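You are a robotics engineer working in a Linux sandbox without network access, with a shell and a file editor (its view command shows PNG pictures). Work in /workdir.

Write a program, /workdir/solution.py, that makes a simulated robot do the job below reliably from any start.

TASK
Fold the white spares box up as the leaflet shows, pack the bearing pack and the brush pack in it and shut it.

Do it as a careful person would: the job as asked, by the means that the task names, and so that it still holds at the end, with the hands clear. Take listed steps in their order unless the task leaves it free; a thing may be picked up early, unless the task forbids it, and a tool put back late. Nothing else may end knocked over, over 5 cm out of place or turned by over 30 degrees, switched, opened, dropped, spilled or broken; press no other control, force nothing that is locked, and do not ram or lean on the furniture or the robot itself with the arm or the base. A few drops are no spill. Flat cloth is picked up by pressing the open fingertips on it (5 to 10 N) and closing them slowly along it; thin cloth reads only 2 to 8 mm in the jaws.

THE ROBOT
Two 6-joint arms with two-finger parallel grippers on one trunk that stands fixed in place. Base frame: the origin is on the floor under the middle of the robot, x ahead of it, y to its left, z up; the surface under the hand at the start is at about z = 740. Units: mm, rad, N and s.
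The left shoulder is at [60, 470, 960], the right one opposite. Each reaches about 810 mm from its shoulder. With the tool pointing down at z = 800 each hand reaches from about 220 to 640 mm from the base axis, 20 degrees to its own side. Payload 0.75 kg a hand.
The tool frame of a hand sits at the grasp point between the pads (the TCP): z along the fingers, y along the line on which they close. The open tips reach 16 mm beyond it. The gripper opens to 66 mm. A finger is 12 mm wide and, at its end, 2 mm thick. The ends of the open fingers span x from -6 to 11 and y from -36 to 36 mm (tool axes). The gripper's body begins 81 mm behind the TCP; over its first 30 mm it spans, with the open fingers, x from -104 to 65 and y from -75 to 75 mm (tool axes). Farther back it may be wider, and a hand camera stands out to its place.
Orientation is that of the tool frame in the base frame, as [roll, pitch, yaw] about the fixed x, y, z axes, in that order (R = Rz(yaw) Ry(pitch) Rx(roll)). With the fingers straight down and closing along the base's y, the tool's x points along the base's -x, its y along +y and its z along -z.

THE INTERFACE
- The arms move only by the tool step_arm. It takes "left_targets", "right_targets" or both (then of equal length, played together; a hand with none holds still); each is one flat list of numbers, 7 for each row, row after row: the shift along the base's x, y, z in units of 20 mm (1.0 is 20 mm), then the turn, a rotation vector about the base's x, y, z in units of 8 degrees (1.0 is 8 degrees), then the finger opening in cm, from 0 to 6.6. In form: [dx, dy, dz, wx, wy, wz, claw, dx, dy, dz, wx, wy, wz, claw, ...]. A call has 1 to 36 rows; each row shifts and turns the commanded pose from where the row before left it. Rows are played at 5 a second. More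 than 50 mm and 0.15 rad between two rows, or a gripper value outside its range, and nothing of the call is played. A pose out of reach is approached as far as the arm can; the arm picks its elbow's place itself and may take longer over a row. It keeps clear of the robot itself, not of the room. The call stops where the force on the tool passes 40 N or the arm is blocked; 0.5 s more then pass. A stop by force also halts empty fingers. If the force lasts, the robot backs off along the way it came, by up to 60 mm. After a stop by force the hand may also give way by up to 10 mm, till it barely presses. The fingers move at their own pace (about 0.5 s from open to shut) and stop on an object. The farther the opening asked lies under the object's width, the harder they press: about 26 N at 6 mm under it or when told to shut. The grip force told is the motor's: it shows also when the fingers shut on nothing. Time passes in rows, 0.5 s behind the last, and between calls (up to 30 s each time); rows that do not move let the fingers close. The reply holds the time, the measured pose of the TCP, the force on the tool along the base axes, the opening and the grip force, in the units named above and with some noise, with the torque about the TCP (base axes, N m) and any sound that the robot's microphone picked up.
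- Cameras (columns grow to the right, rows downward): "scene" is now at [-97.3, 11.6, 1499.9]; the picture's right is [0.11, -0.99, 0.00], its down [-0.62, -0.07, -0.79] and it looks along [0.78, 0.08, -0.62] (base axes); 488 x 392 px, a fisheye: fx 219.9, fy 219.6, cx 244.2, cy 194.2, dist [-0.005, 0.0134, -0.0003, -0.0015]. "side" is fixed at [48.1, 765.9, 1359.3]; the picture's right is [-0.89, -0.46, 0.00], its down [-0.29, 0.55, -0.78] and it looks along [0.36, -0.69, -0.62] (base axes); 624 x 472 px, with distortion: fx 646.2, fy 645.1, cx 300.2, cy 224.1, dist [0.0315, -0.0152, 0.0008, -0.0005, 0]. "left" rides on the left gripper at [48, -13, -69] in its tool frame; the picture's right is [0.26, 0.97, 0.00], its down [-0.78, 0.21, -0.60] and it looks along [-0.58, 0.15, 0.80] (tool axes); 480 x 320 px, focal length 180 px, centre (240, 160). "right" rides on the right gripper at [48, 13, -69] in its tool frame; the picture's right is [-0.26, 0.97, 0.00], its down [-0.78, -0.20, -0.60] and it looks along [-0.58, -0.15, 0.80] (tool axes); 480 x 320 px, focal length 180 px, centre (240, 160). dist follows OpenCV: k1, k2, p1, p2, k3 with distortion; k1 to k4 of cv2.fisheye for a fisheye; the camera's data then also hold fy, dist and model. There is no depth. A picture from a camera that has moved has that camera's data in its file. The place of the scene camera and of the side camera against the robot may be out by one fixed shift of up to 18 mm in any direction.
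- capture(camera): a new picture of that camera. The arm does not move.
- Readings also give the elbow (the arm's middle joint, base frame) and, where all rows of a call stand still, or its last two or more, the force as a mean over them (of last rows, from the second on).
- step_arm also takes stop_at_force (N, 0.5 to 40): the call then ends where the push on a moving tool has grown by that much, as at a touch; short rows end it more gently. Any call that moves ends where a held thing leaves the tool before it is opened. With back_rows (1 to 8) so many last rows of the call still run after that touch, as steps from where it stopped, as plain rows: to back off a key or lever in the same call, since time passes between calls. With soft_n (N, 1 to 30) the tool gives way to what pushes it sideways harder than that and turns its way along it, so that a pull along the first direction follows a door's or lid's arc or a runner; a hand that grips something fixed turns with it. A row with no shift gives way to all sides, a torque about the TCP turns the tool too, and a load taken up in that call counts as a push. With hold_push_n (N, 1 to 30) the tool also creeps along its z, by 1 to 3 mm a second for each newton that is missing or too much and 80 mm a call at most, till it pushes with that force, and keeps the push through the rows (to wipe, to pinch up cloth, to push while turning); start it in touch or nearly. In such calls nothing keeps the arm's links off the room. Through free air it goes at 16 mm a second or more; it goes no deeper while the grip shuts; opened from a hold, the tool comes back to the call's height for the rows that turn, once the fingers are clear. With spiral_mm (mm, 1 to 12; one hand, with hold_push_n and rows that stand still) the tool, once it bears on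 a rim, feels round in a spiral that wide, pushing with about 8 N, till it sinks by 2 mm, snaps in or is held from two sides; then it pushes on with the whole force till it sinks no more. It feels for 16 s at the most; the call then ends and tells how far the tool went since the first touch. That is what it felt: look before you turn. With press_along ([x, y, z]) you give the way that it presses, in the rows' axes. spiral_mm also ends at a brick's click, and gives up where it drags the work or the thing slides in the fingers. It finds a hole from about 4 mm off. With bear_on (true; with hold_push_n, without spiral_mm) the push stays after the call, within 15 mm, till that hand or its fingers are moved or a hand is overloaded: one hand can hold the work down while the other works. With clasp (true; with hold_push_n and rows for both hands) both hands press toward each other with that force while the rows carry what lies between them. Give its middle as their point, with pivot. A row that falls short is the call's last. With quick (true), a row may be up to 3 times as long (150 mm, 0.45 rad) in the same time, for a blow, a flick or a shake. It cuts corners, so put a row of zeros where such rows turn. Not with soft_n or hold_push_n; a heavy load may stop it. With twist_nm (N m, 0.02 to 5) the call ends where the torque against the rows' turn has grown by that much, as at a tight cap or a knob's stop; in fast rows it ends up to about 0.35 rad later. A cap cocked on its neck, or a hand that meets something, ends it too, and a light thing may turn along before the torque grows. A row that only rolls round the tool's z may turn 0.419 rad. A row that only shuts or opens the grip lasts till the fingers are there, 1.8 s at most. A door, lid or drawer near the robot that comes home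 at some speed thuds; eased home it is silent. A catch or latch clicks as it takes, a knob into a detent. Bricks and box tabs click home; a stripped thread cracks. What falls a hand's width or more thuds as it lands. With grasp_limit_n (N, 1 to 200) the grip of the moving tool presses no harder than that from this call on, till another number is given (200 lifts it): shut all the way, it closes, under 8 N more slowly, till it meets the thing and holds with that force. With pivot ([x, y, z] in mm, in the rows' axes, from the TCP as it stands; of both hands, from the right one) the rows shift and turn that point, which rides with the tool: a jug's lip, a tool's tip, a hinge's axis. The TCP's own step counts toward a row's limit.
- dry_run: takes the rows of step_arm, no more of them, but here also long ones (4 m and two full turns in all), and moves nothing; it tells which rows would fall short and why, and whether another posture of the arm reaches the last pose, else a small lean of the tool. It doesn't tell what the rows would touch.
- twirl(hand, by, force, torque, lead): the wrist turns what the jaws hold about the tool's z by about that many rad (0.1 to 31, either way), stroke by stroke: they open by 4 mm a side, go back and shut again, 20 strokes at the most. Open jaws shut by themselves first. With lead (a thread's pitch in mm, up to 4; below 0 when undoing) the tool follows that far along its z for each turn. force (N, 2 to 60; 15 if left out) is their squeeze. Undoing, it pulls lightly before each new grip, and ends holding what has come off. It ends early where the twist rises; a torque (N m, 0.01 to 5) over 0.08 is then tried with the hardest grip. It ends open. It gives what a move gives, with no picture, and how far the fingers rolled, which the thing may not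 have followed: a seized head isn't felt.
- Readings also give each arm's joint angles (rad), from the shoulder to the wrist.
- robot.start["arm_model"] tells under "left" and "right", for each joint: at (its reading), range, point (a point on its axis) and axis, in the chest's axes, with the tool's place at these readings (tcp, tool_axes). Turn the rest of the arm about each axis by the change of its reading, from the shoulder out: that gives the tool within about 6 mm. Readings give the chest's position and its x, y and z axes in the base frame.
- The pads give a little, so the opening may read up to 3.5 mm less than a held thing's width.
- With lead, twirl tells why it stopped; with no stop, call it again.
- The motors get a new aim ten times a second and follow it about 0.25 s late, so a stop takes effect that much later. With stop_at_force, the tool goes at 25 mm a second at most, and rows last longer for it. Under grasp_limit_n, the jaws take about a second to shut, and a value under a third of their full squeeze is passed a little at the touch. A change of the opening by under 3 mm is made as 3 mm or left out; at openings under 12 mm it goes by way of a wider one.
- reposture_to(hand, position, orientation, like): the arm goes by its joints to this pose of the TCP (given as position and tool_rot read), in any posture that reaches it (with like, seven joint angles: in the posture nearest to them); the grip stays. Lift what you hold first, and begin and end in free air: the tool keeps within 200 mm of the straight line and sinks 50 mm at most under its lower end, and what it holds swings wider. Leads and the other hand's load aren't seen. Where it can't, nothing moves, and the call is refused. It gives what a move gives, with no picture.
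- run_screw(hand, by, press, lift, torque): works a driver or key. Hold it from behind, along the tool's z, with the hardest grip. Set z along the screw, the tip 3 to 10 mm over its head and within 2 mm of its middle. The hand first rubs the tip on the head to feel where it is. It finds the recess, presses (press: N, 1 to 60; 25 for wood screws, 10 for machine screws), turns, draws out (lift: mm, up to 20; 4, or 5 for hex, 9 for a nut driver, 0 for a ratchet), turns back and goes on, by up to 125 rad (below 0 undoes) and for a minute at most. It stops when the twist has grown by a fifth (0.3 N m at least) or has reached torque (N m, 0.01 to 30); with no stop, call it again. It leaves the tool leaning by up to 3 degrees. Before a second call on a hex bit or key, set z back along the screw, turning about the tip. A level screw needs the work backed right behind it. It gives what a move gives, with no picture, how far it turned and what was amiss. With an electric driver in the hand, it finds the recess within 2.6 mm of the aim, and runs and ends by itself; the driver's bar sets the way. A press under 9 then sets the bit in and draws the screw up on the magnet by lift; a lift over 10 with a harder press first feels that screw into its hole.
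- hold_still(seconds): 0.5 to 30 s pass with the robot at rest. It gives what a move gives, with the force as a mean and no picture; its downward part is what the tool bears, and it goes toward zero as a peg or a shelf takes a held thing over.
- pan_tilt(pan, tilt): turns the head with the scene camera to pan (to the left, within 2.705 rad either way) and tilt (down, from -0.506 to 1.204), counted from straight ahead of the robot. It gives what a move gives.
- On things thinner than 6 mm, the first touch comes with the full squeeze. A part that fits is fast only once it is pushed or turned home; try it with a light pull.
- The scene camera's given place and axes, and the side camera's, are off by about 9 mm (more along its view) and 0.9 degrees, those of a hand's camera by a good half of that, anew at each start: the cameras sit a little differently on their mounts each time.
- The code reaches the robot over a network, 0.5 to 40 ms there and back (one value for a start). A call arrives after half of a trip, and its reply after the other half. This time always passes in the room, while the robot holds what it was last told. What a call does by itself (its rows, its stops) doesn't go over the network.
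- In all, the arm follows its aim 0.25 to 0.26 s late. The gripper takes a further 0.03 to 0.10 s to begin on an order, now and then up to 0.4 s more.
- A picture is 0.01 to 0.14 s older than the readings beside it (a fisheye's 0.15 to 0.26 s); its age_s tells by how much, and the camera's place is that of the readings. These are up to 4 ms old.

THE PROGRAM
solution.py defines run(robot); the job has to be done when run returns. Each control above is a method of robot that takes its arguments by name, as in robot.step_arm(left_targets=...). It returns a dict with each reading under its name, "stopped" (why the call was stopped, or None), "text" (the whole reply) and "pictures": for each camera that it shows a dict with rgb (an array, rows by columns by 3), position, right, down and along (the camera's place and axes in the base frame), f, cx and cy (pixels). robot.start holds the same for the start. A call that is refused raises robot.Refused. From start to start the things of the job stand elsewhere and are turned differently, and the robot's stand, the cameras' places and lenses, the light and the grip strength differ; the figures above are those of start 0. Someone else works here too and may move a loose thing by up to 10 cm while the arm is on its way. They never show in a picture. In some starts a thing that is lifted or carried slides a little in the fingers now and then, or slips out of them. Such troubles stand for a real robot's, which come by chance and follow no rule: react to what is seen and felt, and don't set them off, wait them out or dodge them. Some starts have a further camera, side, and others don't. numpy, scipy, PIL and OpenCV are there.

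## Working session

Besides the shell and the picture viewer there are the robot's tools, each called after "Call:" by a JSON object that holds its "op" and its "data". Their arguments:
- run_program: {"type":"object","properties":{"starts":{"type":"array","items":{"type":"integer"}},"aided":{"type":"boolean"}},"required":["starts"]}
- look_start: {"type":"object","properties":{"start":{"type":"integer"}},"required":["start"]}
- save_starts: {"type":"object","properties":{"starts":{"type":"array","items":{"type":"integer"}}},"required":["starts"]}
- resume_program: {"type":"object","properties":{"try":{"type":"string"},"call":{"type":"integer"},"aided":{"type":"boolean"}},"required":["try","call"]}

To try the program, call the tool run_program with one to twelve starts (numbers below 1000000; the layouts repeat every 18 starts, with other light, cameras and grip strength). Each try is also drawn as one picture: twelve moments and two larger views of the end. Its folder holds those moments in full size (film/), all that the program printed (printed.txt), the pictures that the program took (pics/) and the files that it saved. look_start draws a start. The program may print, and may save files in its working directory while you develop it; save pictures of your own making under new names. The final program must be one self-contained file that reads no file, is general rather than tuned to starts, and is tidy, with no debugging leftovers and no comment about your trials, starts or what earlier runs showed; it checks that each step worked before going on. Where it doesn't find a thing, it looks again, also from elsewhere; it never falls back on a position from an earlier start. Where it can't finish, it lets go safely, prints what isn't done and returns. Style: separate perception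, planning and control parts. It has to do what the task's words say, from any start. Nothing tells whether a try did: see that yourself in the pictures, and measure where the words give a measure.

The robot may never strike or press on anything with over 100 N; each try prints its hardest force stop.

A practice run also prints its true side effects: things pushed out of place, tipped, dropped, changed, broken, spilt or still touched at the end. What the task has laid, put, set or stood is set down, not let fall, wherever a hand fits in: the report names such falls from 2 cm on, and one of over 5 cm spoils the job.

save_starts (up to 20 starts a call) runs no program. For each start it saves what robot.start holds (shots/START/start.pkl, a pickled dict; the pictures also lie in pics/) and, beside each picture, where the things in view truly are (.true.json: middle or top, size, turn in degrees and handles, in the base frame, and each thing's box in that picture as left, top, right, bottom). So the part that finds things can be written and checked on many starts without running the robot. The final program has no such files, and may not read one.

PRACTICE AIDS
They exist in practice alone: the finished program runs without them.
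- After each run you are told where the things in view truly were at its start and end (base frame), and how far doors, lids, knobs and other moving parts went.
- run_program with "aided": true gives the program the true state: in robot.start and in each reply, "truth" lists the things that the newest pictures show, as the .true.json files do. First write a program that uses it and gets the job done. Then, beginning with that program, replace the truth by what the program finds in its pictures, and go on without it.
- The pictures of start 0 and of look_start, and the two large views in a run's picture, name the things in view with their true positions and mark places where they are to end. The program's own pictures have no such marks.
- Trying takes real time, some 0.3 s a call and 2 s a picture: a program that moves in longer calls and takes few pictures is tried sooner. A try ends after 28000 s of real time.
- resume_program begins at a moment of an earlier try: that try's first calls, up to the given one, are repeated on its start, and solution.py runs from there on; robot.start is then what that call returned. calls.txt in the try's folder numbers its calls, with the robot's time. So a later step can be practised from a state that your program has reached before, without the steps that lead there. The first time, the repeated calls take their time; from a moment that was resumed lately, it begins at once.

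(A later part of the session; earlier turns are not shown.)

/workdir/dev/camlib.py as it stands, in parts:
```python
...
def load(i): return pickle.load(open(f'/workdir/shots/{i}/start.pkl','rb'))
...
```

View /workdir/tmp/m.png

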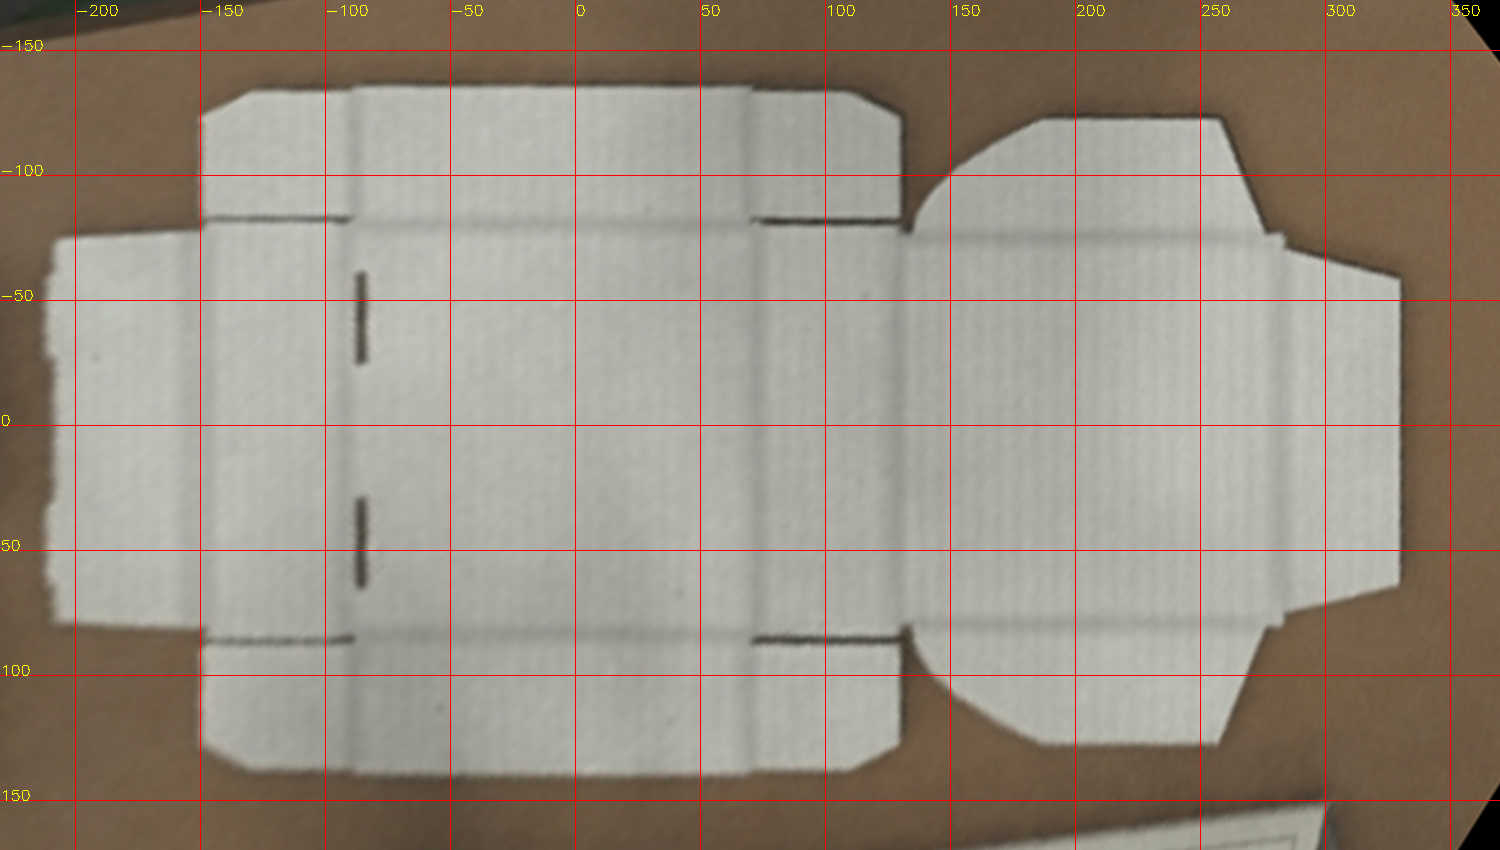

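```bash
cd /workdir; cat > dev/explib.py <<'EOF'
import numpy as np, pickle, time
from scipy.spatial.transform import Rotation as Rot, Slerp
np.set_printoptions(suppress=True,precision=1,linewidth=200)
H=('left','right')
def rot(r): return Rot.from_euler('xyz', r).as_matrix()
def RA(ax,d): return Rot.from_rotvec(np.array(ax,float)/np.linalg.norm(ax)*np.radians(d)).as_matrix()
def unit(v): v=np.array(v,float); return v/np.linalg.norm(v)
def frame(z,y):
    z=unit(z); y=np.array(y,float); y=unit(y-z*(y@z)); return np.column_stack([np.cross(y,z),y,z])
DOWN=np.diag([-1.,1,-1])
SHORT={'left side':'L','right side':'R','left front ear':'LF','right front ear':'RF','left back ear':'LB','right back ear':'RB','front wall':'F','wall top':'T','inner wall':'I','back wall':'B','lid':'D','left lid wing':'LW','right lid wing':'RW'}
class Exp:
    def __init__(s,robot):
        s.r=robot; s.last=robot.start; s.f=open('log.txt','w')
        s.p={h:np.array(robot.start[h+'_position'],float) for h in H}
        s.R={h:rot(robot.start[h+'_tool_rot']) for h in H}
        s.g={h:robot.start[h+'_width']/10 if robot.start[h+'_width']<65 else 6.6 for h in H}
        s.g={h:min(6.6,max(0,v)) for h,v in s.g.items()}
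        s.th={}; s.T=np.eye(4); s.upd(robot.start); s.setT(); s.pics=[]
    def log(s,*a): print(*a,file=s.f,flush=True)
    def upd(s,r):
        for t in r.get('truth') or []: s.th[t['name'].replace('white spares box ','')]=t
    def setT(s):
        if 'white spares box' not in s.th: return
        b=s.th['white spares box']; a=np.radians(b['yaw'])
        s.T=np.eye(4); s.T[:3,:3]=Rot.from_euler('z',a).as_matrix(); s.T[:3,3]=[b['centre'][0],b['centre'][1],740]
    def W(s,p): return s.T[:3,:3]@np.array(p,float)+s.T[:3,3]
    def WR(s,R): return s.T[:3,:3]@R
    def B(s,p): return (np.array(p,float)-s.T[:3,3])@s.T[:3,:3]
    def state(s):
        b=s.th.get('white spares box',{})
        return f"box {b.get('centre')} yaw {b.get('yaw')} tilt {b.get('tilt')} | "+' '.join(f"{SHORT.get(n,n)}={t['now']:.0f}" for n,t in s.th.items() if 'now' in t and abs(t['now'])>0.5)
    def rows(s,h,way,step,astep):
        out=[]
        for w in way:
            p=np.array(w[0],float); R=w[1]; g=w[2] if len(w)>2 and w[2] is not None else s.g[h]
            d=p-s.p[h]; r=Rot.from_matrix(R@s.R[h].T).as_rotvec()
            n=int(max(1,np.ceil(np.linalg.norm(d)/step),np.ceil(np.linalg.norm(r)/astep)))
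            out+=[list(d/n/20)+list(r/n/np.radians(8))+[g]]*n
            s.p[h]=p; s.R[h]=R; s.g[h]=g
        return out
    def go(s,tag='',left=None,right=None,step=30,astep=0.12,box=True,still=0,**k):
        rows={}
        for h,way in (('left',left),('right',right)):
            if way is None: continue
            if isinstance(way,tuple): way=[way]
            if box: way=[(s.W(w[0]),s.WR(w[1]))+tuple(w[2:]) for w in way]
            rows[h]=s.rows(h,way,step,astep)
        n=max(len(v) for v in rows.values())+still
        for h in rows: rows[h]+=[[0]*6+[s.g[h]]]*(n-len(rows[h]))
        for i in range(0,n,36):
            s.last=r=s.r.step_arm(**{h+'_targets':[float(x) for row in v[i:i+36] for x in row] for h,v in rows.items()},**k)
            s.upd(r)
            if r['stopped']:
                for h in rows: s.p[h]=np.array(r[h+'_position'],float); s.R[h]=rot(r[h+'_tool_rot'])
                break
        s.rep(tag,rows)
        return r
    def tip(s,h): return s.B(np.array(s.last[h+'_position'])+rot(s.last[h+'_tool_rot'])[:,2]*16)
    def rep(s,tag,hs=H):
        r=s.last; o=f"[{r['clock']}] {tag}:"
        for h in hs:
            e=Rot.from_matrix(rot(r[h+'_tool_rot'])@s.R[h].T).as_rotvec()
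            o+=f" {h[0]} tip{s.tip(h)} lag{(np.array(r[h+'_position'])-s.p[h])@s.T[:3,:3]} {np.degrees(np.linalg.norm(e)):.1f}d F{np.array(r[h+'_force'])@s.T[:3,:3]} w{r[h+'_width']}"
        if r['stopped']: o+=' STOP '+str(r['stopped'])
        extra=[l for l in r['text'].split('\n') if not l.startswith(('clock','left_','right_','chest','head','left joints','right joints'))]
        s.log(o,*extra)
    def cap(s,*cams,tag=''):
        for c in cams:
            r=s.r.capture(camera=c); s.upd(r); s.pics.append((tag,c,r))
        s.log('   >>',tag,s.state())
        pickle.dump(s.pics,open('pics.pkl','wb'))
def tipat(p,R,g=None):
    return (np.array(p,float)-16*R[:,2],R,g)
EOF
cat > solution.py <<'EOF'
import sys; sys.path.insert(0,'/workdir/dev')
from explib import *
def run(robot):
    e=Exp(robot)
    robot.pan_tilt(pan=0.2,tilt=0.9)
    Rh=frame([0.1,0.6,-1],[1,0,0])
    Rl=frame([0.6,0,-1],[1,0,0])
    if Rl[1,0]>0: pass
    e.go('hover',left=tipat([-160,0,120],Rl,0),right=tipat([20,-30,100],Rh,0))
    e.cap('side','left','right',tag='hover')
    e.go('hover2',left=tipat([-160,0,30],Rl,0),right=tipat([20,-30,30],Rh,0))
    for z in (15,10,5,0,-5,-10,-15):
        e.go(f'z{z}',left=tipat([-160,0,max(z,-5)],Rl,0),right=tipat([20,-30,z],Rh,0),still=2)
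    e.cap('side','left','right',tag='down')
    for u in (-150,-140,-135,-130,-125):
        e.go(f'u{u}',left=tipat([u,0,-3],Rl,0),still=2)
    e.cap('side','left',tag='edge')
    for a in (10,20,35,50,70,90,110,130):
        r=45
        e.go(f'a{a}',left=tipat([-81.5-r*np.cos(np.radians(a)),0,r*np.sin(np.radians(a))],Rl,0),step=5,still=2)
        e.cap('side',tag=f'a{a}')
    e.go('back',left=tipat([-160,0,80],Rl,0),step=10,still=2)
    e.cap('side','left',tag='rel')
    robot.hold_still(seconds=10)
    e.cap('side',tag='rel10')
EOF
```

```text
(no output)
```

Call:
{"op": "run_program", "data": {"starts": [0], "aided": true}}

```text
start 0: the program ran to its end; ended at 44 s after 44 calls; force stops 0; side effects: spares box is still touched; picture: runs/004_start0/film.png
truly, at the start (base frame, mm): white spares box middle [426.0, 119.0, 741.0], turned -10.0 degrees; bearing pack middle [370.0, -135.0, 748.0], turned -9.0 degrees; white spares box inside top [427.0, 121.0, 743.0], turned -10.0 degrees; brush pack middle [488.0, -161.0, 748.0], turned -16.0 degrees; white spares box left side middle [319.0, 138.0, 741.0], turned to -0.0 degrees (shut 90.0, open 0.0); white spares box back wall middle [445.0, 227.0, 741.0], turned to -0.0 degrees (shut 90.0, open 0.0); white spares box left back ear middle [338.0, 244.0, 741.0], turned to 0.0 degrees (shut 90.0, open 0.0); white spares box front wall middle [407.0, 11.0, 741.0], turned to -0.0 degrees (shut 90.0, open 0.0); white spares box left front ear middle [300.0, 32.0, 741.0], turned to -0.0 degrees (shut 90.0, open 0.0); white spares box right side middle [534.0, 100.0, 741.0], turned to -0.0 degrees (shut 90.0, open 0.0); white spares box right back ear middle [552.0, 206.0, 741.0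], turned to 0.0 degrees (shut 90.0, open 0.0); white spares box lid middle [463.0, 329.0, 741.0], turned to 0.0 degrees (shut 90.0, open 0.0); white spares box left lid wing middle [367.0, 349.0, 741.0], turned to 0.0 degrees (shut 90.0, open 0.0); white spares box wall top middle [402.0, -19.0, 741.0], turned to -0.0 degrees (shut 90.0, open 0.0); white spares box inner wall middle [396.0, -49.0, 741.0], turned to -0.0 degrees (shut 90.0, open 0.0); white spares box right front ear middle [515.0, -6.0, 741.0], turned to -0.0 degrees (shut 90.0, open 0.0)
truly, at the end (base frame, mm): white spares box middle [430.0, 126.0, 741.0], turned -10.0 degrees; bearing pack middle [370.0, -135.0, 748.0], turned -9.0 degrees; white spares box inside top [431.0, 128.0, 743.0], turned -10.0 degrees; brush pack middle [488.0, -161.0, 748.0], turned -16.0 degrees; white spares box front wall middle [412.0, 18.0, 742.0], turned to 0.0 degrees (shut 90.0, open 0.0); white spares box wall top middle [406.0, -12.0, 742.0], turned to -0.0 degrees (shut 90.0, open 0.0); white spares box right side middle [538.0, 107.0, 742.0], turned to 0.1 degrees (shut 90.0, open 0.0); white spares box right front ear middle [519.0, 2.0, 742.0], turned to 0.0 degrees (shut 90.0, open 0.0); white spares box inner wall middle [401.0, -42.0, 742.0], turned to -0.0 degrees (shut 90.0, open 0.0); white spares box left side middle [323.0, 145.0, 742.0], turned to 0.1 degrees (shut 90.0, open 0.0); white spares box left front ear middle [304.0, 39.0, 742.0], turned to 0.0 degrees (shut 90.0, open 0.0); white spares box back wall middle [449.0, 234.0, 741.0], turned to 0.0 degrees (shut 90.0, open 0.0); white spares box right back ear middle [556.0, 213.0, 742.0], turned to 0.0 degrees (shut 90.0, open 0.0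); white spares box left back ear middle [341.0, 251.0, 742.0], turned to 0.1 degrees (shut 90.0, open 0.0); white spares box lid middle [467.0, 336.0, 742.0], turned to -0.0 degrees (shut 90.0, open 0.0); white spares box left lid wing middle [371.0, 356.0, 742.0], turned to 0.0 degrees (shut 90.0, open 0.0)
truly, parts that move: white spares box left side turns from 90 (shut) to 0 (open) degrees: -0 at the start, -0 to 0.1 on the way, 0.1 at the end; white spares box back wall turns from 90 (shut) to 0 (open) degrees: -0 at the start, -0 to -0 on the way, 0 at the end; white spares box left back ear turns from 90 (shut) to 0 (open) degrees: 0 at the start, 0 to 0.1 on the way, 0.1 at the end; white spares box front wall turns from 90 (shut) to 0 (open) degrees: -0 at the start, -0 to -0 on the way, 0 at the end; white spares box left front ear turns from 90 (shut) to 0 (open) degrees: -0 at the start, -0 to -0 on the way, 0 at the end; white spares box right side turns from 90 (shut) to 0 (open) degrees: -0 at the start, -0 to 0.1 on the way, 0.1 at the end; white spares box right back ear turns from 90 (shut) to 0 (open) degrees: 0 at the start, 0 to 0 on the way, 0 at the end; white spares box lid turns from 90 (shut) to 0 (open) degrees: 0 at the start, 0 to 0 on the way, -0 at the end
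```

```bash
cd /workdir; cat runs/004_start0/log.txt; cat > dev/mont.py <<'EOF'
import sys,pickle,cv2,numpy as np,glob
# usage: mont.py run cam[,cam] [indices] [scale] [cols]
run=sorted(glob.glob(f'/workdir/runs/{sys.argv[1]}*'))[0]
pics=pickle.load(open(run+'/pics.pkl','rb'))
cams=sys.argv[2].split(',')
sel=[(t,c,r) for t,c,r in pics if c in cams]
if len(sys.argv)>3 and sys.argv[3]!='all': sel=[sel[int(i)] for i in sys.argv[3].split(',')]
sc=float(sys.argv[4]) if len(sys.argv)>4 else 1
cols=int(sys.argv[5]) if len(sys.argv)>5 else 3
ims=[]
for t,c,r in sel:
    im=r['pictures'][c]['rgb'][...,::-1]
    if c=='side': im=im[70:390,70:550]
    elif c=='scene': im=cv2.resize(im[110:270,130:370],None,fx=2,fy=2,interpolation=cv2.INTER_CUBIC)
    else: im=im[::-1,::-1]
    im=np.clip(255*(im/255.)**0.7,0,255).astype(np.uint8)
    im=cv2.resize(im,None,fx=sc,fy=sc,interpolation=cv2.INTER_CUBIC if sc>1 else cv2.INTER_AREA).copy()
    cv2.putText(im,f'{t} {c}',(3,14),0,0.5,(0,255,255),1); ims.append(im)
while len(ims)%cols: ims.append(ims[0]*0)
cv2.imwrite('/workdir/tmp/m.png',np.vstack([np.hstack(ims[i:i+cols]) for i in range(0,len(ims),cols)]))
EOF
python3 dev/mont.py 004 side,left 2,3,4,5,6,7
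```

```text
[5.0] hover: l tip[-161.2    1.8  119.1] lag[-0.8  1.7 -0.6] 1.8d F[ 2.7 -3.9 -1.1] w0.0 r tip[ 18.5 -37.9  97.4] lag[-1.6 -7.4 -2.4] 1.9d F[-4.4 -8.2 -0.1] w0.0
   >> hover box [426.0, 119.0, 741.0] yaw -10.0 tilt 0 | 
[6.2] hover2: l tip[-160.6   -0.6   58.4] lag[-0.4 -0.4 28.6] 1.2d F[-0.5 -1.4  2. ] w0.0 r tip[ 20.7 -34.7  34. ] lag[ 0.5 -4.4  4.1] 1.5d F[0.6 1.4 1.7] w0.0 left hand out of reach, approached as far as the arm can: row 3 (row 3: the arm would meet the robot's body; short by 19.0 mm and 0.0 rad)
[6.9] z15: l tip[-160.4   -0.1   56.9] lag[-0.1  0.1 42.1] 1.2d F[-0.  -0.5  1.6] w0.0 r tip[ 20.5 -36.   17.1] lag[ 0.3 -5.6  2.3] 1.7d F[-0.3  0.1  2. ] w0.0 left hand out of reach, approached as far as the arm can: row 1 (row 1: the arm would meet the robot's body; short by 14.0 mm and 0.0 rad)
[7.6] z10: l tip[-160.5    0.1   56.8] lag[-0.3  0.2 47. ] 1.2d F[-0.2 -0.2  1.5] w0.0 r tip[ 20.1 -36.5  11.2] lag[-0.2 -6.1  1.4] 1.8d F[-0.8 -2.   2.2] w0.0 left hand out of reach, approached as far as the arm can: row 1 (row 1: the arm would meet the robot's body; short by 5.0 mm and 0.0 rad)
[8.3] z5: l tip[-160.5    0.2   56.6] lag[-0.3  0.3 51.8] 1.2d F[ 1.4 -1.4  1.9] w0.0 r tip[ 19.8 -37.    5.5] lag[-0.4 -6.6  0.7] 1.9d F[-0.9 -3.7  1.5] w0.0 left hand out of reach, approached as far as the arm can: row 1 (row 1: the arm would meet the robot's body; short by 5.0 mm and 0.0 rad)
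[9.0] z0: l tip[-160.7    0.3   56.5] lag[-0.4  0.5 56.7] 1.2d F[-0.5  0.2  2.2] w0.0 r tip[ 20.2 -36.4   4.5] lag[-0.1 -6.   4.6] 1.7d F[-3.  -6.2  5. ] w0.0 left hand out of reach, approached as far as the arm can: row 1 (row 1: the arm would meet the robot's body; short by 5.0 mm and 0.0 rad)
[9.7] z-5: l tip[-160.7    0.6   56.4] lag[-0.5  0.8 61.6] 1.3d F[ 0.1 -0.8  1.7] w0.0 r tip[ 20.7 -34.6   4.4] lag[ 0.4 -4.3  9.5] 1.4d F[-2.9 -4.7  7.9] w0.0 left hand out of reach, approached as far as the arm can: row 1 (row 1: the arm would meet the robot's body; short by 5.0 mm and 0.0 rad)
[10.9] z-10: l tip[-160.9    0.8   56.2] lag[-0.6  1.  61.4] 1.3d F[0.1 0.2 2.3] w0.0 r tip[ 21.5 -32.7   4.4] lag[ 1.1 -2.6 14.4] 1.3d F[-3.9 -9.3 11.7] w0.0
[12.0] z-15: l tip[-161.     0.9   56. ] lag[-0.7  1.1 61.2] 1.3d F[-0.6 -0.5  1.5] w0.0 r tip[ 22.7 -30.5   4.2] lag[ 2.3 -0.5 19.1] 1.4d F[-2.9 -8.  13. ] w0.0
   >> down box [430.0, 125.0, 741.0] yaw -10.0 tilt 0 | 
[13.1] u-150: l tip[-153.4    5.6   55.4] lag[-3.1  5.7 58.6] 1.4d F[-2.7  3.2  3.3] w0.0
[14.2] u-140: l tip[-144.     4.8   55.2] lag[-3.7  4.8 58.4] 1.4d F[-3.6  4.   1.3] w0.0
[15.4] u-135: l tip[-138.9    4.5   55.3] lag[-3.6  4.5 58.5] 1.4d F[-3.2  3.3  2.1] w0.0
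[16.5] u-130: l tip[-134.     4.1   55.3] lag[-3.6  4.1 58.5] 1.4d F[-3.3  2.5  1.5] w0.0
[17.6] u-125: l tip[-129.8    4.3   55.3] lag[-4.5  4.3 58.5] 1.4d F[-2.9  4.   2.4] w0.0
   >> edge box [430.0, 125.0, 741.0] yaw -10.0 tilt 0 | 
[19.1] a10: l tip[-132.5    7.1   54.2] lag[-6.1  6.9 46.7] 2.6d F[-1.3  0.3 -3.4] w0.0
   >> a10 box [430.0, 125.0, 741.0] yaw -10.0 tilt 0 | 
[20.5] a20: l tip[-130.9    6.8   60.6] lag[-6.5  6.5 45.6] 2.8d F[-0.9  1.  -4. ] w0.0
   >> a20 box [430.0, 125.0, 741.0] yaw -10.0 tilt 0 | 
[22.0] a35: l tip[-125.6    5.9   71.4] lag[-6.6  5.8 46. ] 2.7d F[-0.6  0.6 -3.9] w0.0
   >> a35 box [430.0, 126.0, 741.0] yaw -10.0 tilt 0 | 
[23.6] a50: l tip[-117.4    5.8   79.1] lag[-6.4  5.6 45. ] 2.7d F[-1.   1.  -3.3] w0.0
   >> a50 box [430.0, 126.0, 741.0] yaw -10.0 tilt 0 | 
[25.3] a70: l tip[-103.9    5.6   87.2] lag[-6.4  5.4 45.3] 2.8d F[-1.3  1.  -3.6] w0.0
   >> a70 box [430.0, 126.0, 741.0] yaw -10.0 tilt 0 | 
[27.0] a90: l tip[-86.8   3.   98. ] lag[-4.8  3.  53.3] 2.0d F[-2.9  3.1 -0.9] w0.0
   >> a90 box [430.0, 126.0, 741.0] yaw -10.0 tilt 0 | 
[28.8] a110: l tip[-71.4   3.1  98.8] lag[-4.9  3.1 56.8] 1.7d F[-2.5  2.3  1.6] w0.0
   >> a110 box [430.0, 126.0, 741.0] yaw -10.0 tilt 0 | 
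[30.5] a130: l tip[-58.5   3.4  90.3] lag[-5.5  3.4 56.1] 1.8d F[-3.9  3.2  1.2] w0.0
   >> a130 box [430.0, 126.0, 741.0] yaw -10.0 tilt 0 | 
[33.9] back: l tip[-160.8    0.8  131.4] lag[-0.4  0.7 51.7] 1.9d F[ 2.1 -3.7 -1.9] w0.0
   >> rel box [430.0, 126.0, 741.0] yaw -10.0 tilt 0 | 
   >> rel10 box [430.0, 126.0, 741.0] yaw -10.0 tilt 0 | 
```

View /workdir/tmp/m.png

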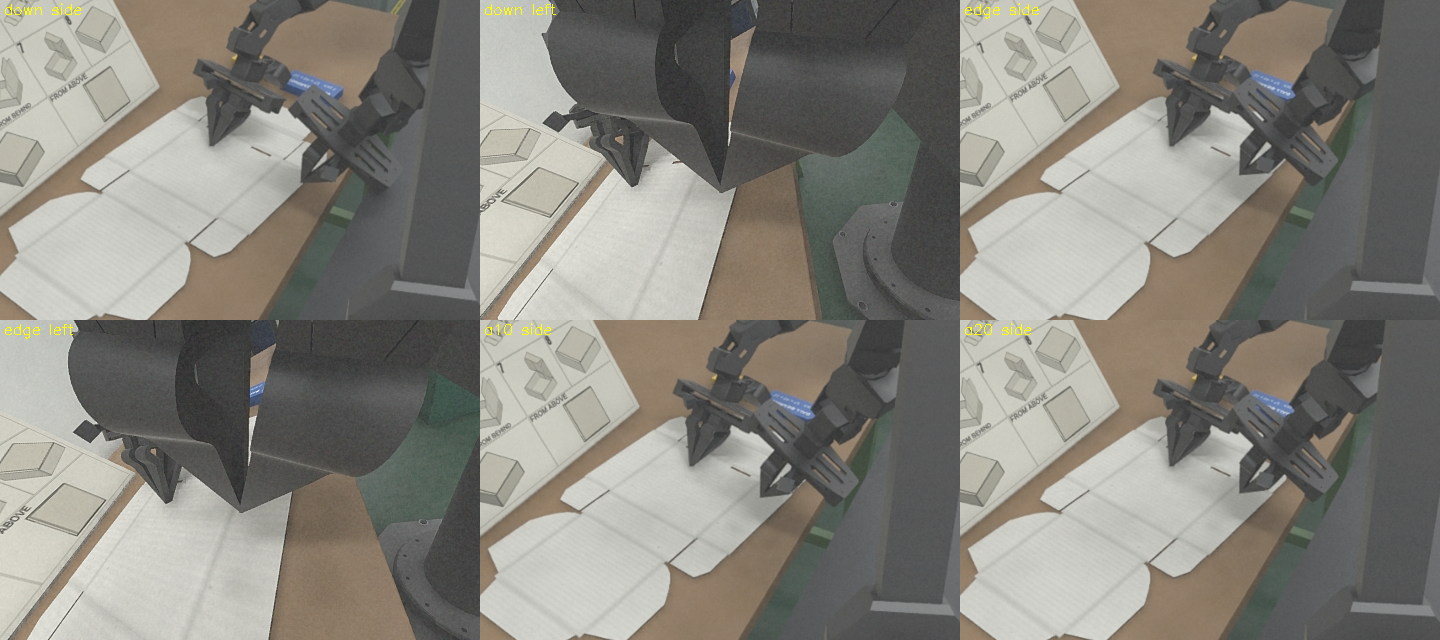

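```bash
cd /workdir; python3 - <<'EOF'
import re
s=open('dev/explib.py').read()
s=s.replace("            if r['stopped']:\n                for h in rows","            if r['stopped'] or 'out of reach' in r['text']:\n                for h in rows")
open('dev/explib.py','w').write(s)
EOF
cat > solution.py <<'EOF'
import sys; sys.path.insert(0,'/workdir/dev')
from explib import *
def run(robot):
    e=Exp(robot)
    robot.pan_tilt(pan=0.2,tilt=0.9)
    Rh=frame([0.4,0.5,-1],[1,0,0])
    Rl=frame([0.6,0,-1],[1,0,0])
    e.go('hover',left=tipat([-160,20,120],Rl,0),right=tipat([30,-60,100],Rh,0))
    e.cap('side','left','right',tag='hover')
    e.go('hover2',left=tipat([-160,20,30],Rl,0),right=tipat([30,-60,30],Rh,0))
    for z in (10,0,-10,-20):
        e.go(f'z{z}',left=tipat([-160,20,max(z,-5)],Rl,0),right=tipat([30,-60,z],Rh,0),still=2)
    e.cap('side','left','right',tag='down'); e.setT()
    for u in (-150,-140,-135,-130,-125):
        e.go(f'u{u}',left=tipat([u,20,-3],Rl,0),still=2)
    e.cap('side','left',tag='edge')
    for a in (10,20,35,50,70,90,110,130):
        r=42
        e.go(f'a{a}',left=tipat([-81.5-r*np.cos(np.radians(a)),20,r*np.sin(np.radians(a))],Rl,0),step=5,still=2)
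        e.cap('side',tag=f'a{a}')
    e.go('back',left=tipat([-160,20,80],Rl,0),step=10,still=2)
    e.cap('side','left',tag='rel')
    robot.hold_still(seconds=10)
    e.cap('side',tag='rel10')
EOF
```

```text
(no output)
```

Call:
{"op": "run_program", "data": {"starts": [7], "aided": true}}

```text
start 7: the program ran to its end; ended at 43 s after 41 calls; force stops 0; side effects: spares box is still touched; picture: runs/005_start7/film.png
truly, at the start (base frame, mm): white spares box middle [476.0, 82.0, 741.0], turned 12.0 degrees; bearing pack middle [326.0, -228.0, 748.0], turned 3.0 degrees; white spares box inside top [475.0, 83.0, 743.0], turned 12.0 degrees; brush pack middle [459.0, -205.0, 748.0], turned 6.0 degrees; white spares box left front ear middle [392.0, -46.0, 741.0], turned to -0.0 degrees (shut 90.0, open 0.0); white spares box left back ear middle [346.0, 164.0, 741.0], turned to 0.0 degrees (shut 90.0, open 0.0); white spares box inner wall middle [512.0, -85.0, 741.0], turned to -0.0 degrees (shut 90.0, open 0.0); white spares box left side middle [369.0, 59.0, 741.0], turned to -0.0 degrees (shut 90.0, open 0.0); white spares box wall top middle [506.0, -55.0, 741.0], turned to -0.0 degrees (shut 90.0, open 0.0); white spares box front wall middle [499.0, -25.0, 741.0], turned to -0.0 degrees (shut 90.0, open 0.0); white spares box left lid wing middle [334.0, 273.0, 741.0], turned to 0.0 degrees (shut 90.0, open 0.0); white spares box back wall middle [453.0, 189.0, 741.0], turned to -0.0 degrees (shut 90.0, open 0.0); white spares box lid middle [430.0, 290.0, 741.0], turned to 0.0 degrees (shut 90.0, open 0.0); white spares box right front ear middle [605.0, 0.0, 741.0], turned to -0.0 degrees (shut 90.0, open 0.0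); white spares box right back ear middle [559.0, 210.0, 741.0], turned to 0.0 degrees (shut 90.0, open 0.0); white spares box right side middle [582.0, 105.0, 741.0], turned to -0.0 degrees (shut 90.0, open 0.0)
truly, at the end (base frame, mm): white spares box middle [481.0, 88.0, 741.0], turned 12.0 degrees; bearing pack middle [326.0, -228.0, 748.0], turned 3.0 degrees; white spares box inside top [481.0, 90.0, 743.0], turned 12.0 degrees; brush pack middle [459.0, -205.0, 748.0], turned 6.0 degrees; white spares box front wall middle [504.0, -18.0, 741.0], turned to 0.0 degrees (shut 90.0, open 0.0); white spares box wall top middle [511.0, -49.0, 742.0], turned to -0.0 degrees (shut 90.0, open 0.0); white spares box right front ear middle [611.0, 6.0, 742.0], turned to 0.2 degrees (shut 90.0, open 0.0); white spares box inner wall middle [517.0, -78.0, 742.0], turned to -0.0 degrees (shut 90.0, open 0.0); white spares box left side middle [375.0, 65.0, 742.0], turned to 0.1 degrees (shut 90.0, open 0.0); white spares box right side middle [588.0, 112.0, 742.0], turned to 0.1 degrees (shut 90.0, open 0.0); white spares box left front ear middle [398.0, -40.0, 742.0], turned to 0.0 degrees (shut 90.0, open 0.0); white spares box left back ear middle [352.0, 170.0, 742.0], turned to 0.1 degrees (shut 90.0, open 0.0); white spares box back wall middle [458.0, 195.0, 741.0], turned to 0.0 degrees (shut 90.0, open 0.0); white spares box right back ear middle [565.0, 217.0, 742.0], turned to 0.0 degrees (shut 90.0, open 0.0); leaflet middle [715.0, 136.0, 873.0], turned -83.0 degrees; white spares box left lid wing middle [339.0, 279.0, 742.0], turned to 0.0 degrees (shut 90.0, open 0.0)
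truly, parts that move: white spares box left front ear turns from 90 (shut) to 0 (open) degrees: -0 at the start, -0 to -0 on the way, 0 at the end; white spares box left back ear turns from 90 (shut) to 0 (open) degrees: 0 at the start, 0 to 0.1 on the way, 0.1 at the end; white spares box inner wall turns from 90 (shut) to 0 (open) degrees: -0 at the start, -0 to -0 on the way, -0 at the end; white spares box left side turns from 90 (shut) to 0 (open) degrees: -0 at the start, -0 to 0.1 on the way, 0.1 at the end; white spares box wall top turns from 90 (shut) to 0 (open) degrees: -0 at the start, -0 to -0 on the way, -0 at the end; white spares box front wall turns from 90 (shut) to 0 (open) degrees: -0 at the start, -0 to -0 on the way, 0 at the end; white spares box left lid wing turns from 90 (shut) to 0 (open) degrees: 0 at the start, 0 to 0 on the way, 0 at the end; white spares box back wall turns from 90 (shut) to 0 (open) degrees: -0 at the start, -0 to -0 on the way, 0 at the end
```

```bash
cd /workdir; cat runs/005*/log.txt | cut -c1-260; python3 dev/mont.py 005 side,left 2,3,4,5,6,7,8,10,15
```

```text
[4.7] hover: l tip[-160.8   21.4  128. ] lag[-0.5  1.4  8.2] 1.3d F[ 0.3 -1.8  2.4] w0.0 r tip[ 24.3 -64.7  94.6] lag[-5.5 -4.2 -5.1] 2.2d F[-7.7 -4.5  1. ] w0.0
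   >> hover box [476.0, 82.0, 741.0] yaw 12.0 tilt 0 | 
[6.0] hover2: l tip[-160.7   20.9   37.5] lag[-0.4  0.9  7.7] 1.1d F[ 0.4 -1.5  1.8] w0.0 r tip[ 29.2 -61.4  31.2] lag[-1.  -1.   1.3] 1.8d F[2.3 0.7 1.2] w0.0
[7.1] z10: l tip[-161.5   21.7   16.1] lag[-1.2  1.8  6.3] 1.3d F[-0.1 -1.9  1.8] w0.0 r tip[ 28.  -62.   10.7] lag[-2.1 -1.5  0.9] 1.8d F[-0.9 -0.4  1.9] w0.0
[8.3] z0: l tip[-161.5   22.5    5.8] lag[-1.2  2.6  6. ] 1.4d F[-0.7  0.   1.6] w0.0 r tip[ 27.6 -62.4   1. ] lag[-2.5 -2.   1.2] 1.8d F[ 0.3 -0.3  1.6] w0.0
[9.4] z-10: l tip[-161.5   23.5    0. ] lag[-1.2  3.6  5.2] 1.4d F[-0.2  1.7  1.3] w0.0 r tip[ 29.5 -60.8   0.4] lag[-0.7 -0.5 10.5] 1.4d F[-9.4 -7.3 10.4] w0.0
[10.5] z-20: l tip[-161.3   23.6   -0.2] lag[-1.   3.7  5. ] 1.4d F[0.1 0.4 1.6] w0.0 r tip[ 32.8 -58.3   0.4] lag[ 2.4  1.9 20.3] 1.5d F[-11.4  -8.2  16.4] w0.0
   >> down box [480.0, 87.0, 741.0] yaw 12.0 tilt 0 | 
[11.7] u-150: l tip[-152.2   23.    -1. ] lag[-1.9  3.   2.2] 1.4d F[-0.3 -2.   0.3] w0.0
[12.9] u-140: l tip[-141.6   25.5   -1.2] lag[-1.2  5.4  2. ] 1.4d F[-0.1  1.1  1. ] w0.0
[14.0] u-135: l tip[-137.3   26.7   -1.3] lag[-2.   6.7  1.9] 1.5d F[-1.1  3.   1.9] w0.0
[15.1] u-130: l tip[-133.    27.5   -1.3] lag[-2.7  7.4  1.9] 1.5d F[-0.3  3.6  1.7] w0.0
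[16.2] u-125: l tip[-128.    27.1   -0.1] lag[-2.6  7.   3.1] 1.5d F[-1.9  5.4  3. ] w0.0
   >> edge box [480.0, 87.0, 741.0] yaw 12.0 tilt 0 | 
[17.8] a10: l tip[-126.6   29.3   -0.2] lag[-3.3  9.1 -7.3] 2.1d F[-0.7  2.5 -0.5] w0.0
   >> a10 box [481.0, 87.0, 741.0] yaw 12.0 tilt 0 | 
[19.2] a20: l tip[-125.3   32.     0.1] lag[ -3.8  11.6 -14. ] 2.8d F[-0.6  1.1 -2.6] w0.0
   >> a20 box [481.0, 88.0, 741.0] yaw 12.0 tilt 0 | 
[20.8] a35: l tip[-121.    33.2    7.4] lag[ -4.6  12.7 -16.4] 3.0d F[-0.3  1.1 -3.4] w0.0
   >> a35 box [481.0, 88.0, 741.0] yaw 12.0 tilt 0 | 
[22.3] a50: l tip[-112.2   32.9   16.3] lag[ -3.2  12.5 -15.6] 3.1d F[-0.1  1.  -3.6] w0.0
   >> a50 box [481.0, 88.0, 741.0] yaw 12.0 tilt 0 | 
[23.9] a70: l tip[-100.    32.1   22.9] lag[ -3.7  11.6 -16.3] 3.1d F[-0.5  0.5 -2.5] w0.0
   >> a70 box [481.0, 88.0, 741.0] yaw 12.0 tilt 0 | 
[25.4] a90: l tip[-86.4  30.5  28.4] lag[ -4.5  10.1 -13.3] 2.7d F[-0.2  1.9 -2.3] w0.0
   >> a90 box [481.0, 88.0, 741.0] yaw 12.0 tilt 0 | 
[27.0] a110: l tip[-70.8  28.   34.4] lag[-3.3  7.8 -4.9] 2.0d F[-1.1  3.   0.3] w0.0
   >> a110 box [481.0, 88.0, 741.0] yaw 12.0 tilt 0 | 
[28.6] a130: l tip[-58.6  26.4  34.3] lag[-3.7  6.4  2.4] 1.7d F[-2.5  4.1  1.8] w0.0
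   >> a130 box [481.0, 88.0, 741.0] yaw 12.0 tilt 0 | 
[31.9] back: l tip[-159.7   26.4   68.6] lag[  0.7   6.1 -11.2] 2.2d F[ 1.6 -6.6 -3. ] w0.0
   >> rel box [481.0, 88.0, 741.0] yaw 12.0 tilt 0 | 
   >> rel10 box [481.0, 88.0, 741.0] yaw 12.0 tilt 0 | 
```

View /workdir/tmp/m.png

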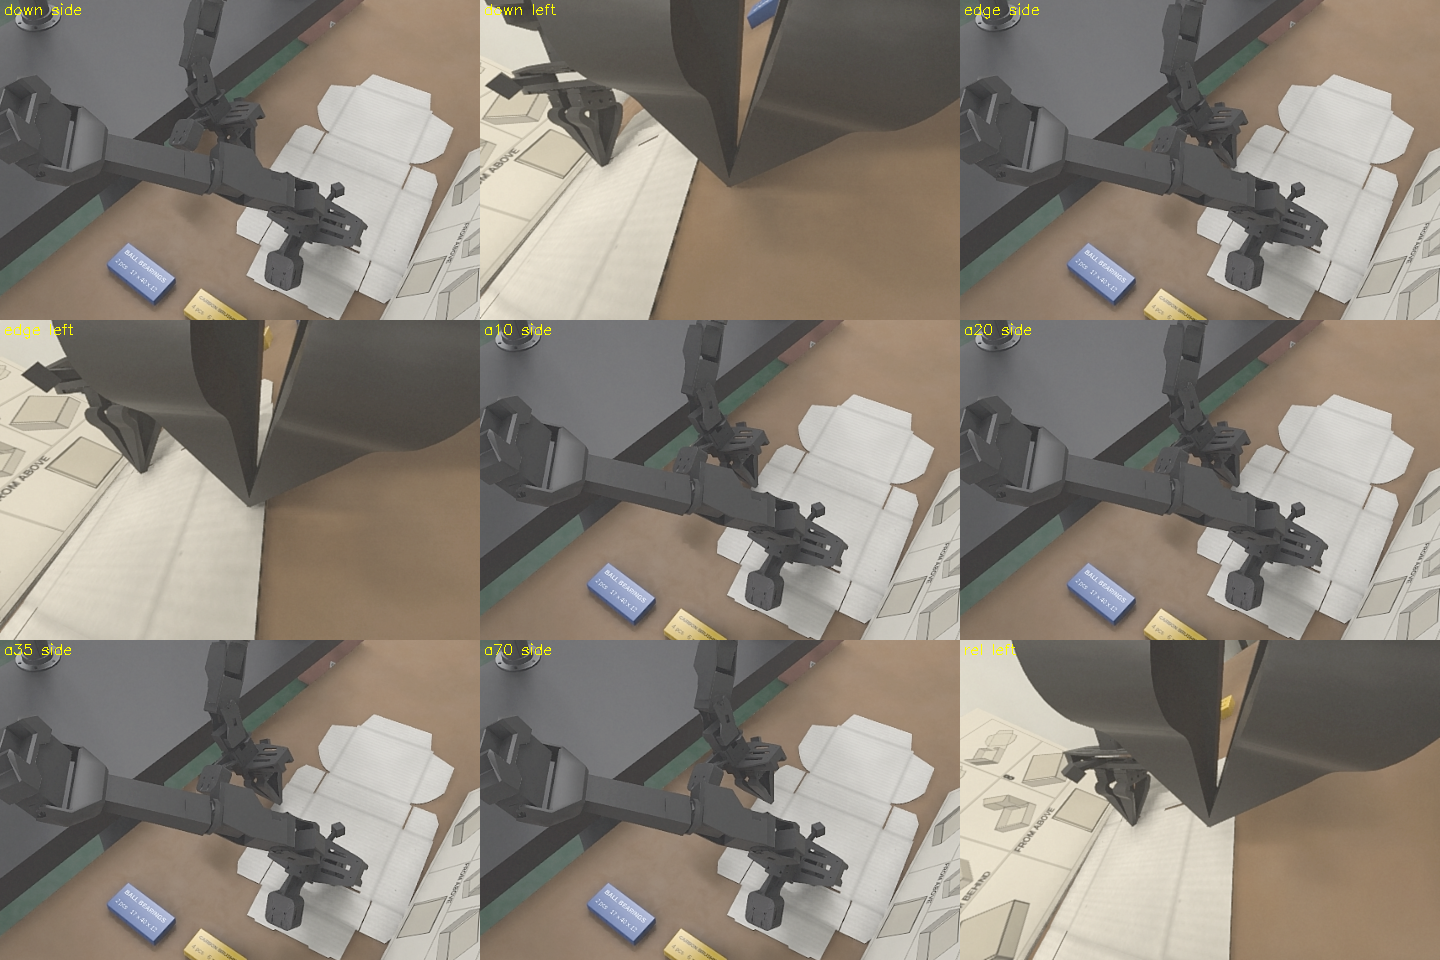

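```bash
cd /workdir; cat > dev/kin.py <<'EOF'
import numpy as np
from scipy.spatial.transform import Rotation as Rot
SH={'left':np.array([60.,470,960]),'right':np.array([60.,-470,960])}
SG={'left':np.array([-1.,1,1,-1,1,-1]),'right':np.ones(6)}
LO=np.array([-3.054,-1.815,0.035,-3.054,-1.8326,-3.054]); HI=np.array([3.054,1.2217,3.1067,3.054,2.199,3.054])
def Rx(a): c,s=np.cos(a),np.sin(a); return np.array([[1,0,0],[0,c,-s],[0,s,c]])
def Ry(a): c,s=np.cos(a),np.sin(a); return np.array([[c,0,s],[0,1,0],[-s,0,c]])
def Rz(a): c,s=np.cos(a),np.sin(a); return np.array([[c,-s,0],[s,c,0],[0,0,1]])
TOOL=np.array([[0,0,1.],[0,1,0],[-1,0,0]])
LT=199.8
def joints(r,h): return np.array(r[h+'_joint angles'])[[0,1,3,4,5,6]]*SG[h]
def fk(h,q,jac=False):
    S=SH[h]; R1=Rz(q[0]); E=S+R1@Ry(q[1])@[60,0,300]; R4=R1@Ry(q[1]+q[2]-np.pi/2); W=E+R4[:,0]*300
    R5=R4@Rx(q[3]); R6=R5@Ry(q[4]); R=R6@Rx(q[5])@TOOL; p=W+R[:,2]*LT
    if not jac: return p,R
    ax=np.array([[0,0,1.],R1[:,1],R1[:,1],R4[:,0],R5[:,1],R6[:,0]]); pt=np.array([S,S,E,W,W,W])
    return p,R,np.vstack([np.cross(ax,p-pt).T,ax.T]),(E,W)
def ik(h,p,R,like=None):
    W=np.array(p)-R[:,2]*LT-SH[h]; q1=np.arctan2(W[1],W[0]); r=np.hypot(W[0],W[1]); d=np.hypot(r,W[2]); a=np.hypot(60,300); b=300.
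    c=(a*a+d*d-b*b)/(2*a*d)
    if abs(c)>1: return None
    up=np.arctan2(W[2],r)+np.arccos(c); q2=np.pi/2-up-np.arctan2(60,300)
    pf=-np.arctan2(W[2]-a*np.sin(up),r-a*np.cos(up)); q4=pf-q2+np.pi/2
    M=(Rz(q1)@Ry(pf)).T@R@TOOL.T
    q6=np.arccos(np.clip(M[0,0],-1,1)); q5=np.arctan2(M[1,0],-M[2,0]); q7=np.arctan2(M[0,1],M[0,2])
    q=np.array([q1,q2,q4,q5,q6,q7])
    if like is not None:
        wrap=lambda x:(x+np.pi)%(2*np.pi)-np.pi
        q2_=np.array([q1,q2,q4,wrap(q5+np.pi),-q6,wrap(q7+np.pi)])
        if np.abs(q2_-like).sum()<np.abs(q-like).sum(): q=q2_
    return q
EOF
python3 -c "
import sys; sys.path.insert(0,'dev')
from camlib import *; from kin import *
np.set_printoptions(suppress=True,precision=3)
for i in range(0,18,4):
  s=load(i)
  for h in SH:
    q=joints(s,h); p,R=fk(h,q); Rm=Rot.from_euler('xyz',s[h+'_tool_rot']).as_matrix()
    print(p-s[h+'_position'],Rot.from_matrix(R@Rm.T).as_rotvec(),ik(h,s[h+'_position'],Rm)-q)
"
cat > solution.py <<'EOF'
import sys; sys.path.insert(0,'/workdir/dev')
from explib import *
import kin
def run(robot):
    e=Exp(robot); rng=np.random.default_rng(int(robot.start['left_position'][0]*10)); data=[]
    t0=time.time()
    robot.pan_tilt(pan=0.2,tilt=0.9)
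    e.cap('scene',tag='scene')
    park={'left':([300,400,1000],DOWN),'right':([300,-400,1000],DOWN)}
    def rec(h): data.append((h,e.p[h].copy(),e.R[h].copy(),{k:v for k,v in e.last.items() if k not in('pictures','truth')}))
    for h,o in (('left','right'),('right','left')):
        e.go('park',box=False,**{o:park[o]})
        n=0
        while n<14:
            p=np.array([rng.uniform(340,480),rng.uniform(-30,280) if h=='left' else rng.uniform(-150,130),rng.uniform(810,900)])
            head=np.arctan2(p[1]-kin.SH[h][1],p[0]-60)
            R=kin.Rz(head)@kin.Ry(-rng.uniform(0,0.7))@kin.Rx(rng.uniform(-.4,.4))@kin.Rz(rng.uniform(-1.5,1.5))@DOWN
            q=kin.ik(h,p,R)
            if q is None or q[2]<0.75 or abs(q[4])<0.4 or p[0]-200*R[0,2]<300: continue
            n+=1
            e.go('pose',box=False,**{h:(p,R,6.6)}); rec(h)
            e.cap(h,tag='pose')
            for k in range(3):
                d=rng.normal(size=3)*12; d[2]=abs(d[2])*(-1)**k
                e.go('d',box=False,still=k,**{h:(e.p[h]+d,Rot.from_rotvec(rng.normal(size=3)*0.04).as_matrix()@e.R[h])}); rec(h)
            if n%2: e.cap(h,tag='pose')
        e.go('park',box=False,**{h:park[h]})
    pickle.dump(data,open('data.pkl','wb'))
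    e.log('real time',time.time()-t0)
EOF
```

```text
[ 0.098 -0.135 -0.636] [ 0.001  0.003 -0.   ] [-0.001 -0.003  0.002  0.002 -0.002 -0.001]
[0.009 0.686 0.29 ] [0.002 0.    0.003] [-0.    -0.001  0.003 -0.001 -0.     0.002]
[-0.401 -0.37  -0.283] [-0.001  0.002 -0.002] [ 0.    -0.    -0.001  0.002  0.001 -0.002]
[ 0.43  -0.248  0.268] [ 0.     0.001 -0.001] [ 0.002 -0.001  0.003 -0.001 -0.002  0.001]
[ 0.063 -0.529 -0.106] [-0.001  0.    -0.001] [ 0.    -0.001  0.001  0.001  0.001 -0.001]
[ 0.099 -0.388  0.195] [0.    0.001 0.   ] [ 0.    -0.002  0.003  0.001 -0.002  0.   ]
[ 0.647 -0.067  0.552] [-0.002  0.     0.001] [-0.002 -0.001  0.003  0.001 -0.001 -0.001]
[ 0.201  0.463 -0.296] [0.    0.    0.001] [-0.    -0.002  0.002 -0.     0.     0.001]
[ 0.293 -0.438 -0.669] [ 0.001  0.003 -0.001] [-0.001 -0.004  0.004  0.002 -0.002 -0.001]
[0.298 0.294 0.12 ] [-0.     0.001  0.   ] [ 0.    -0.002  0.003 -0.    -0.001  0.   ]
```

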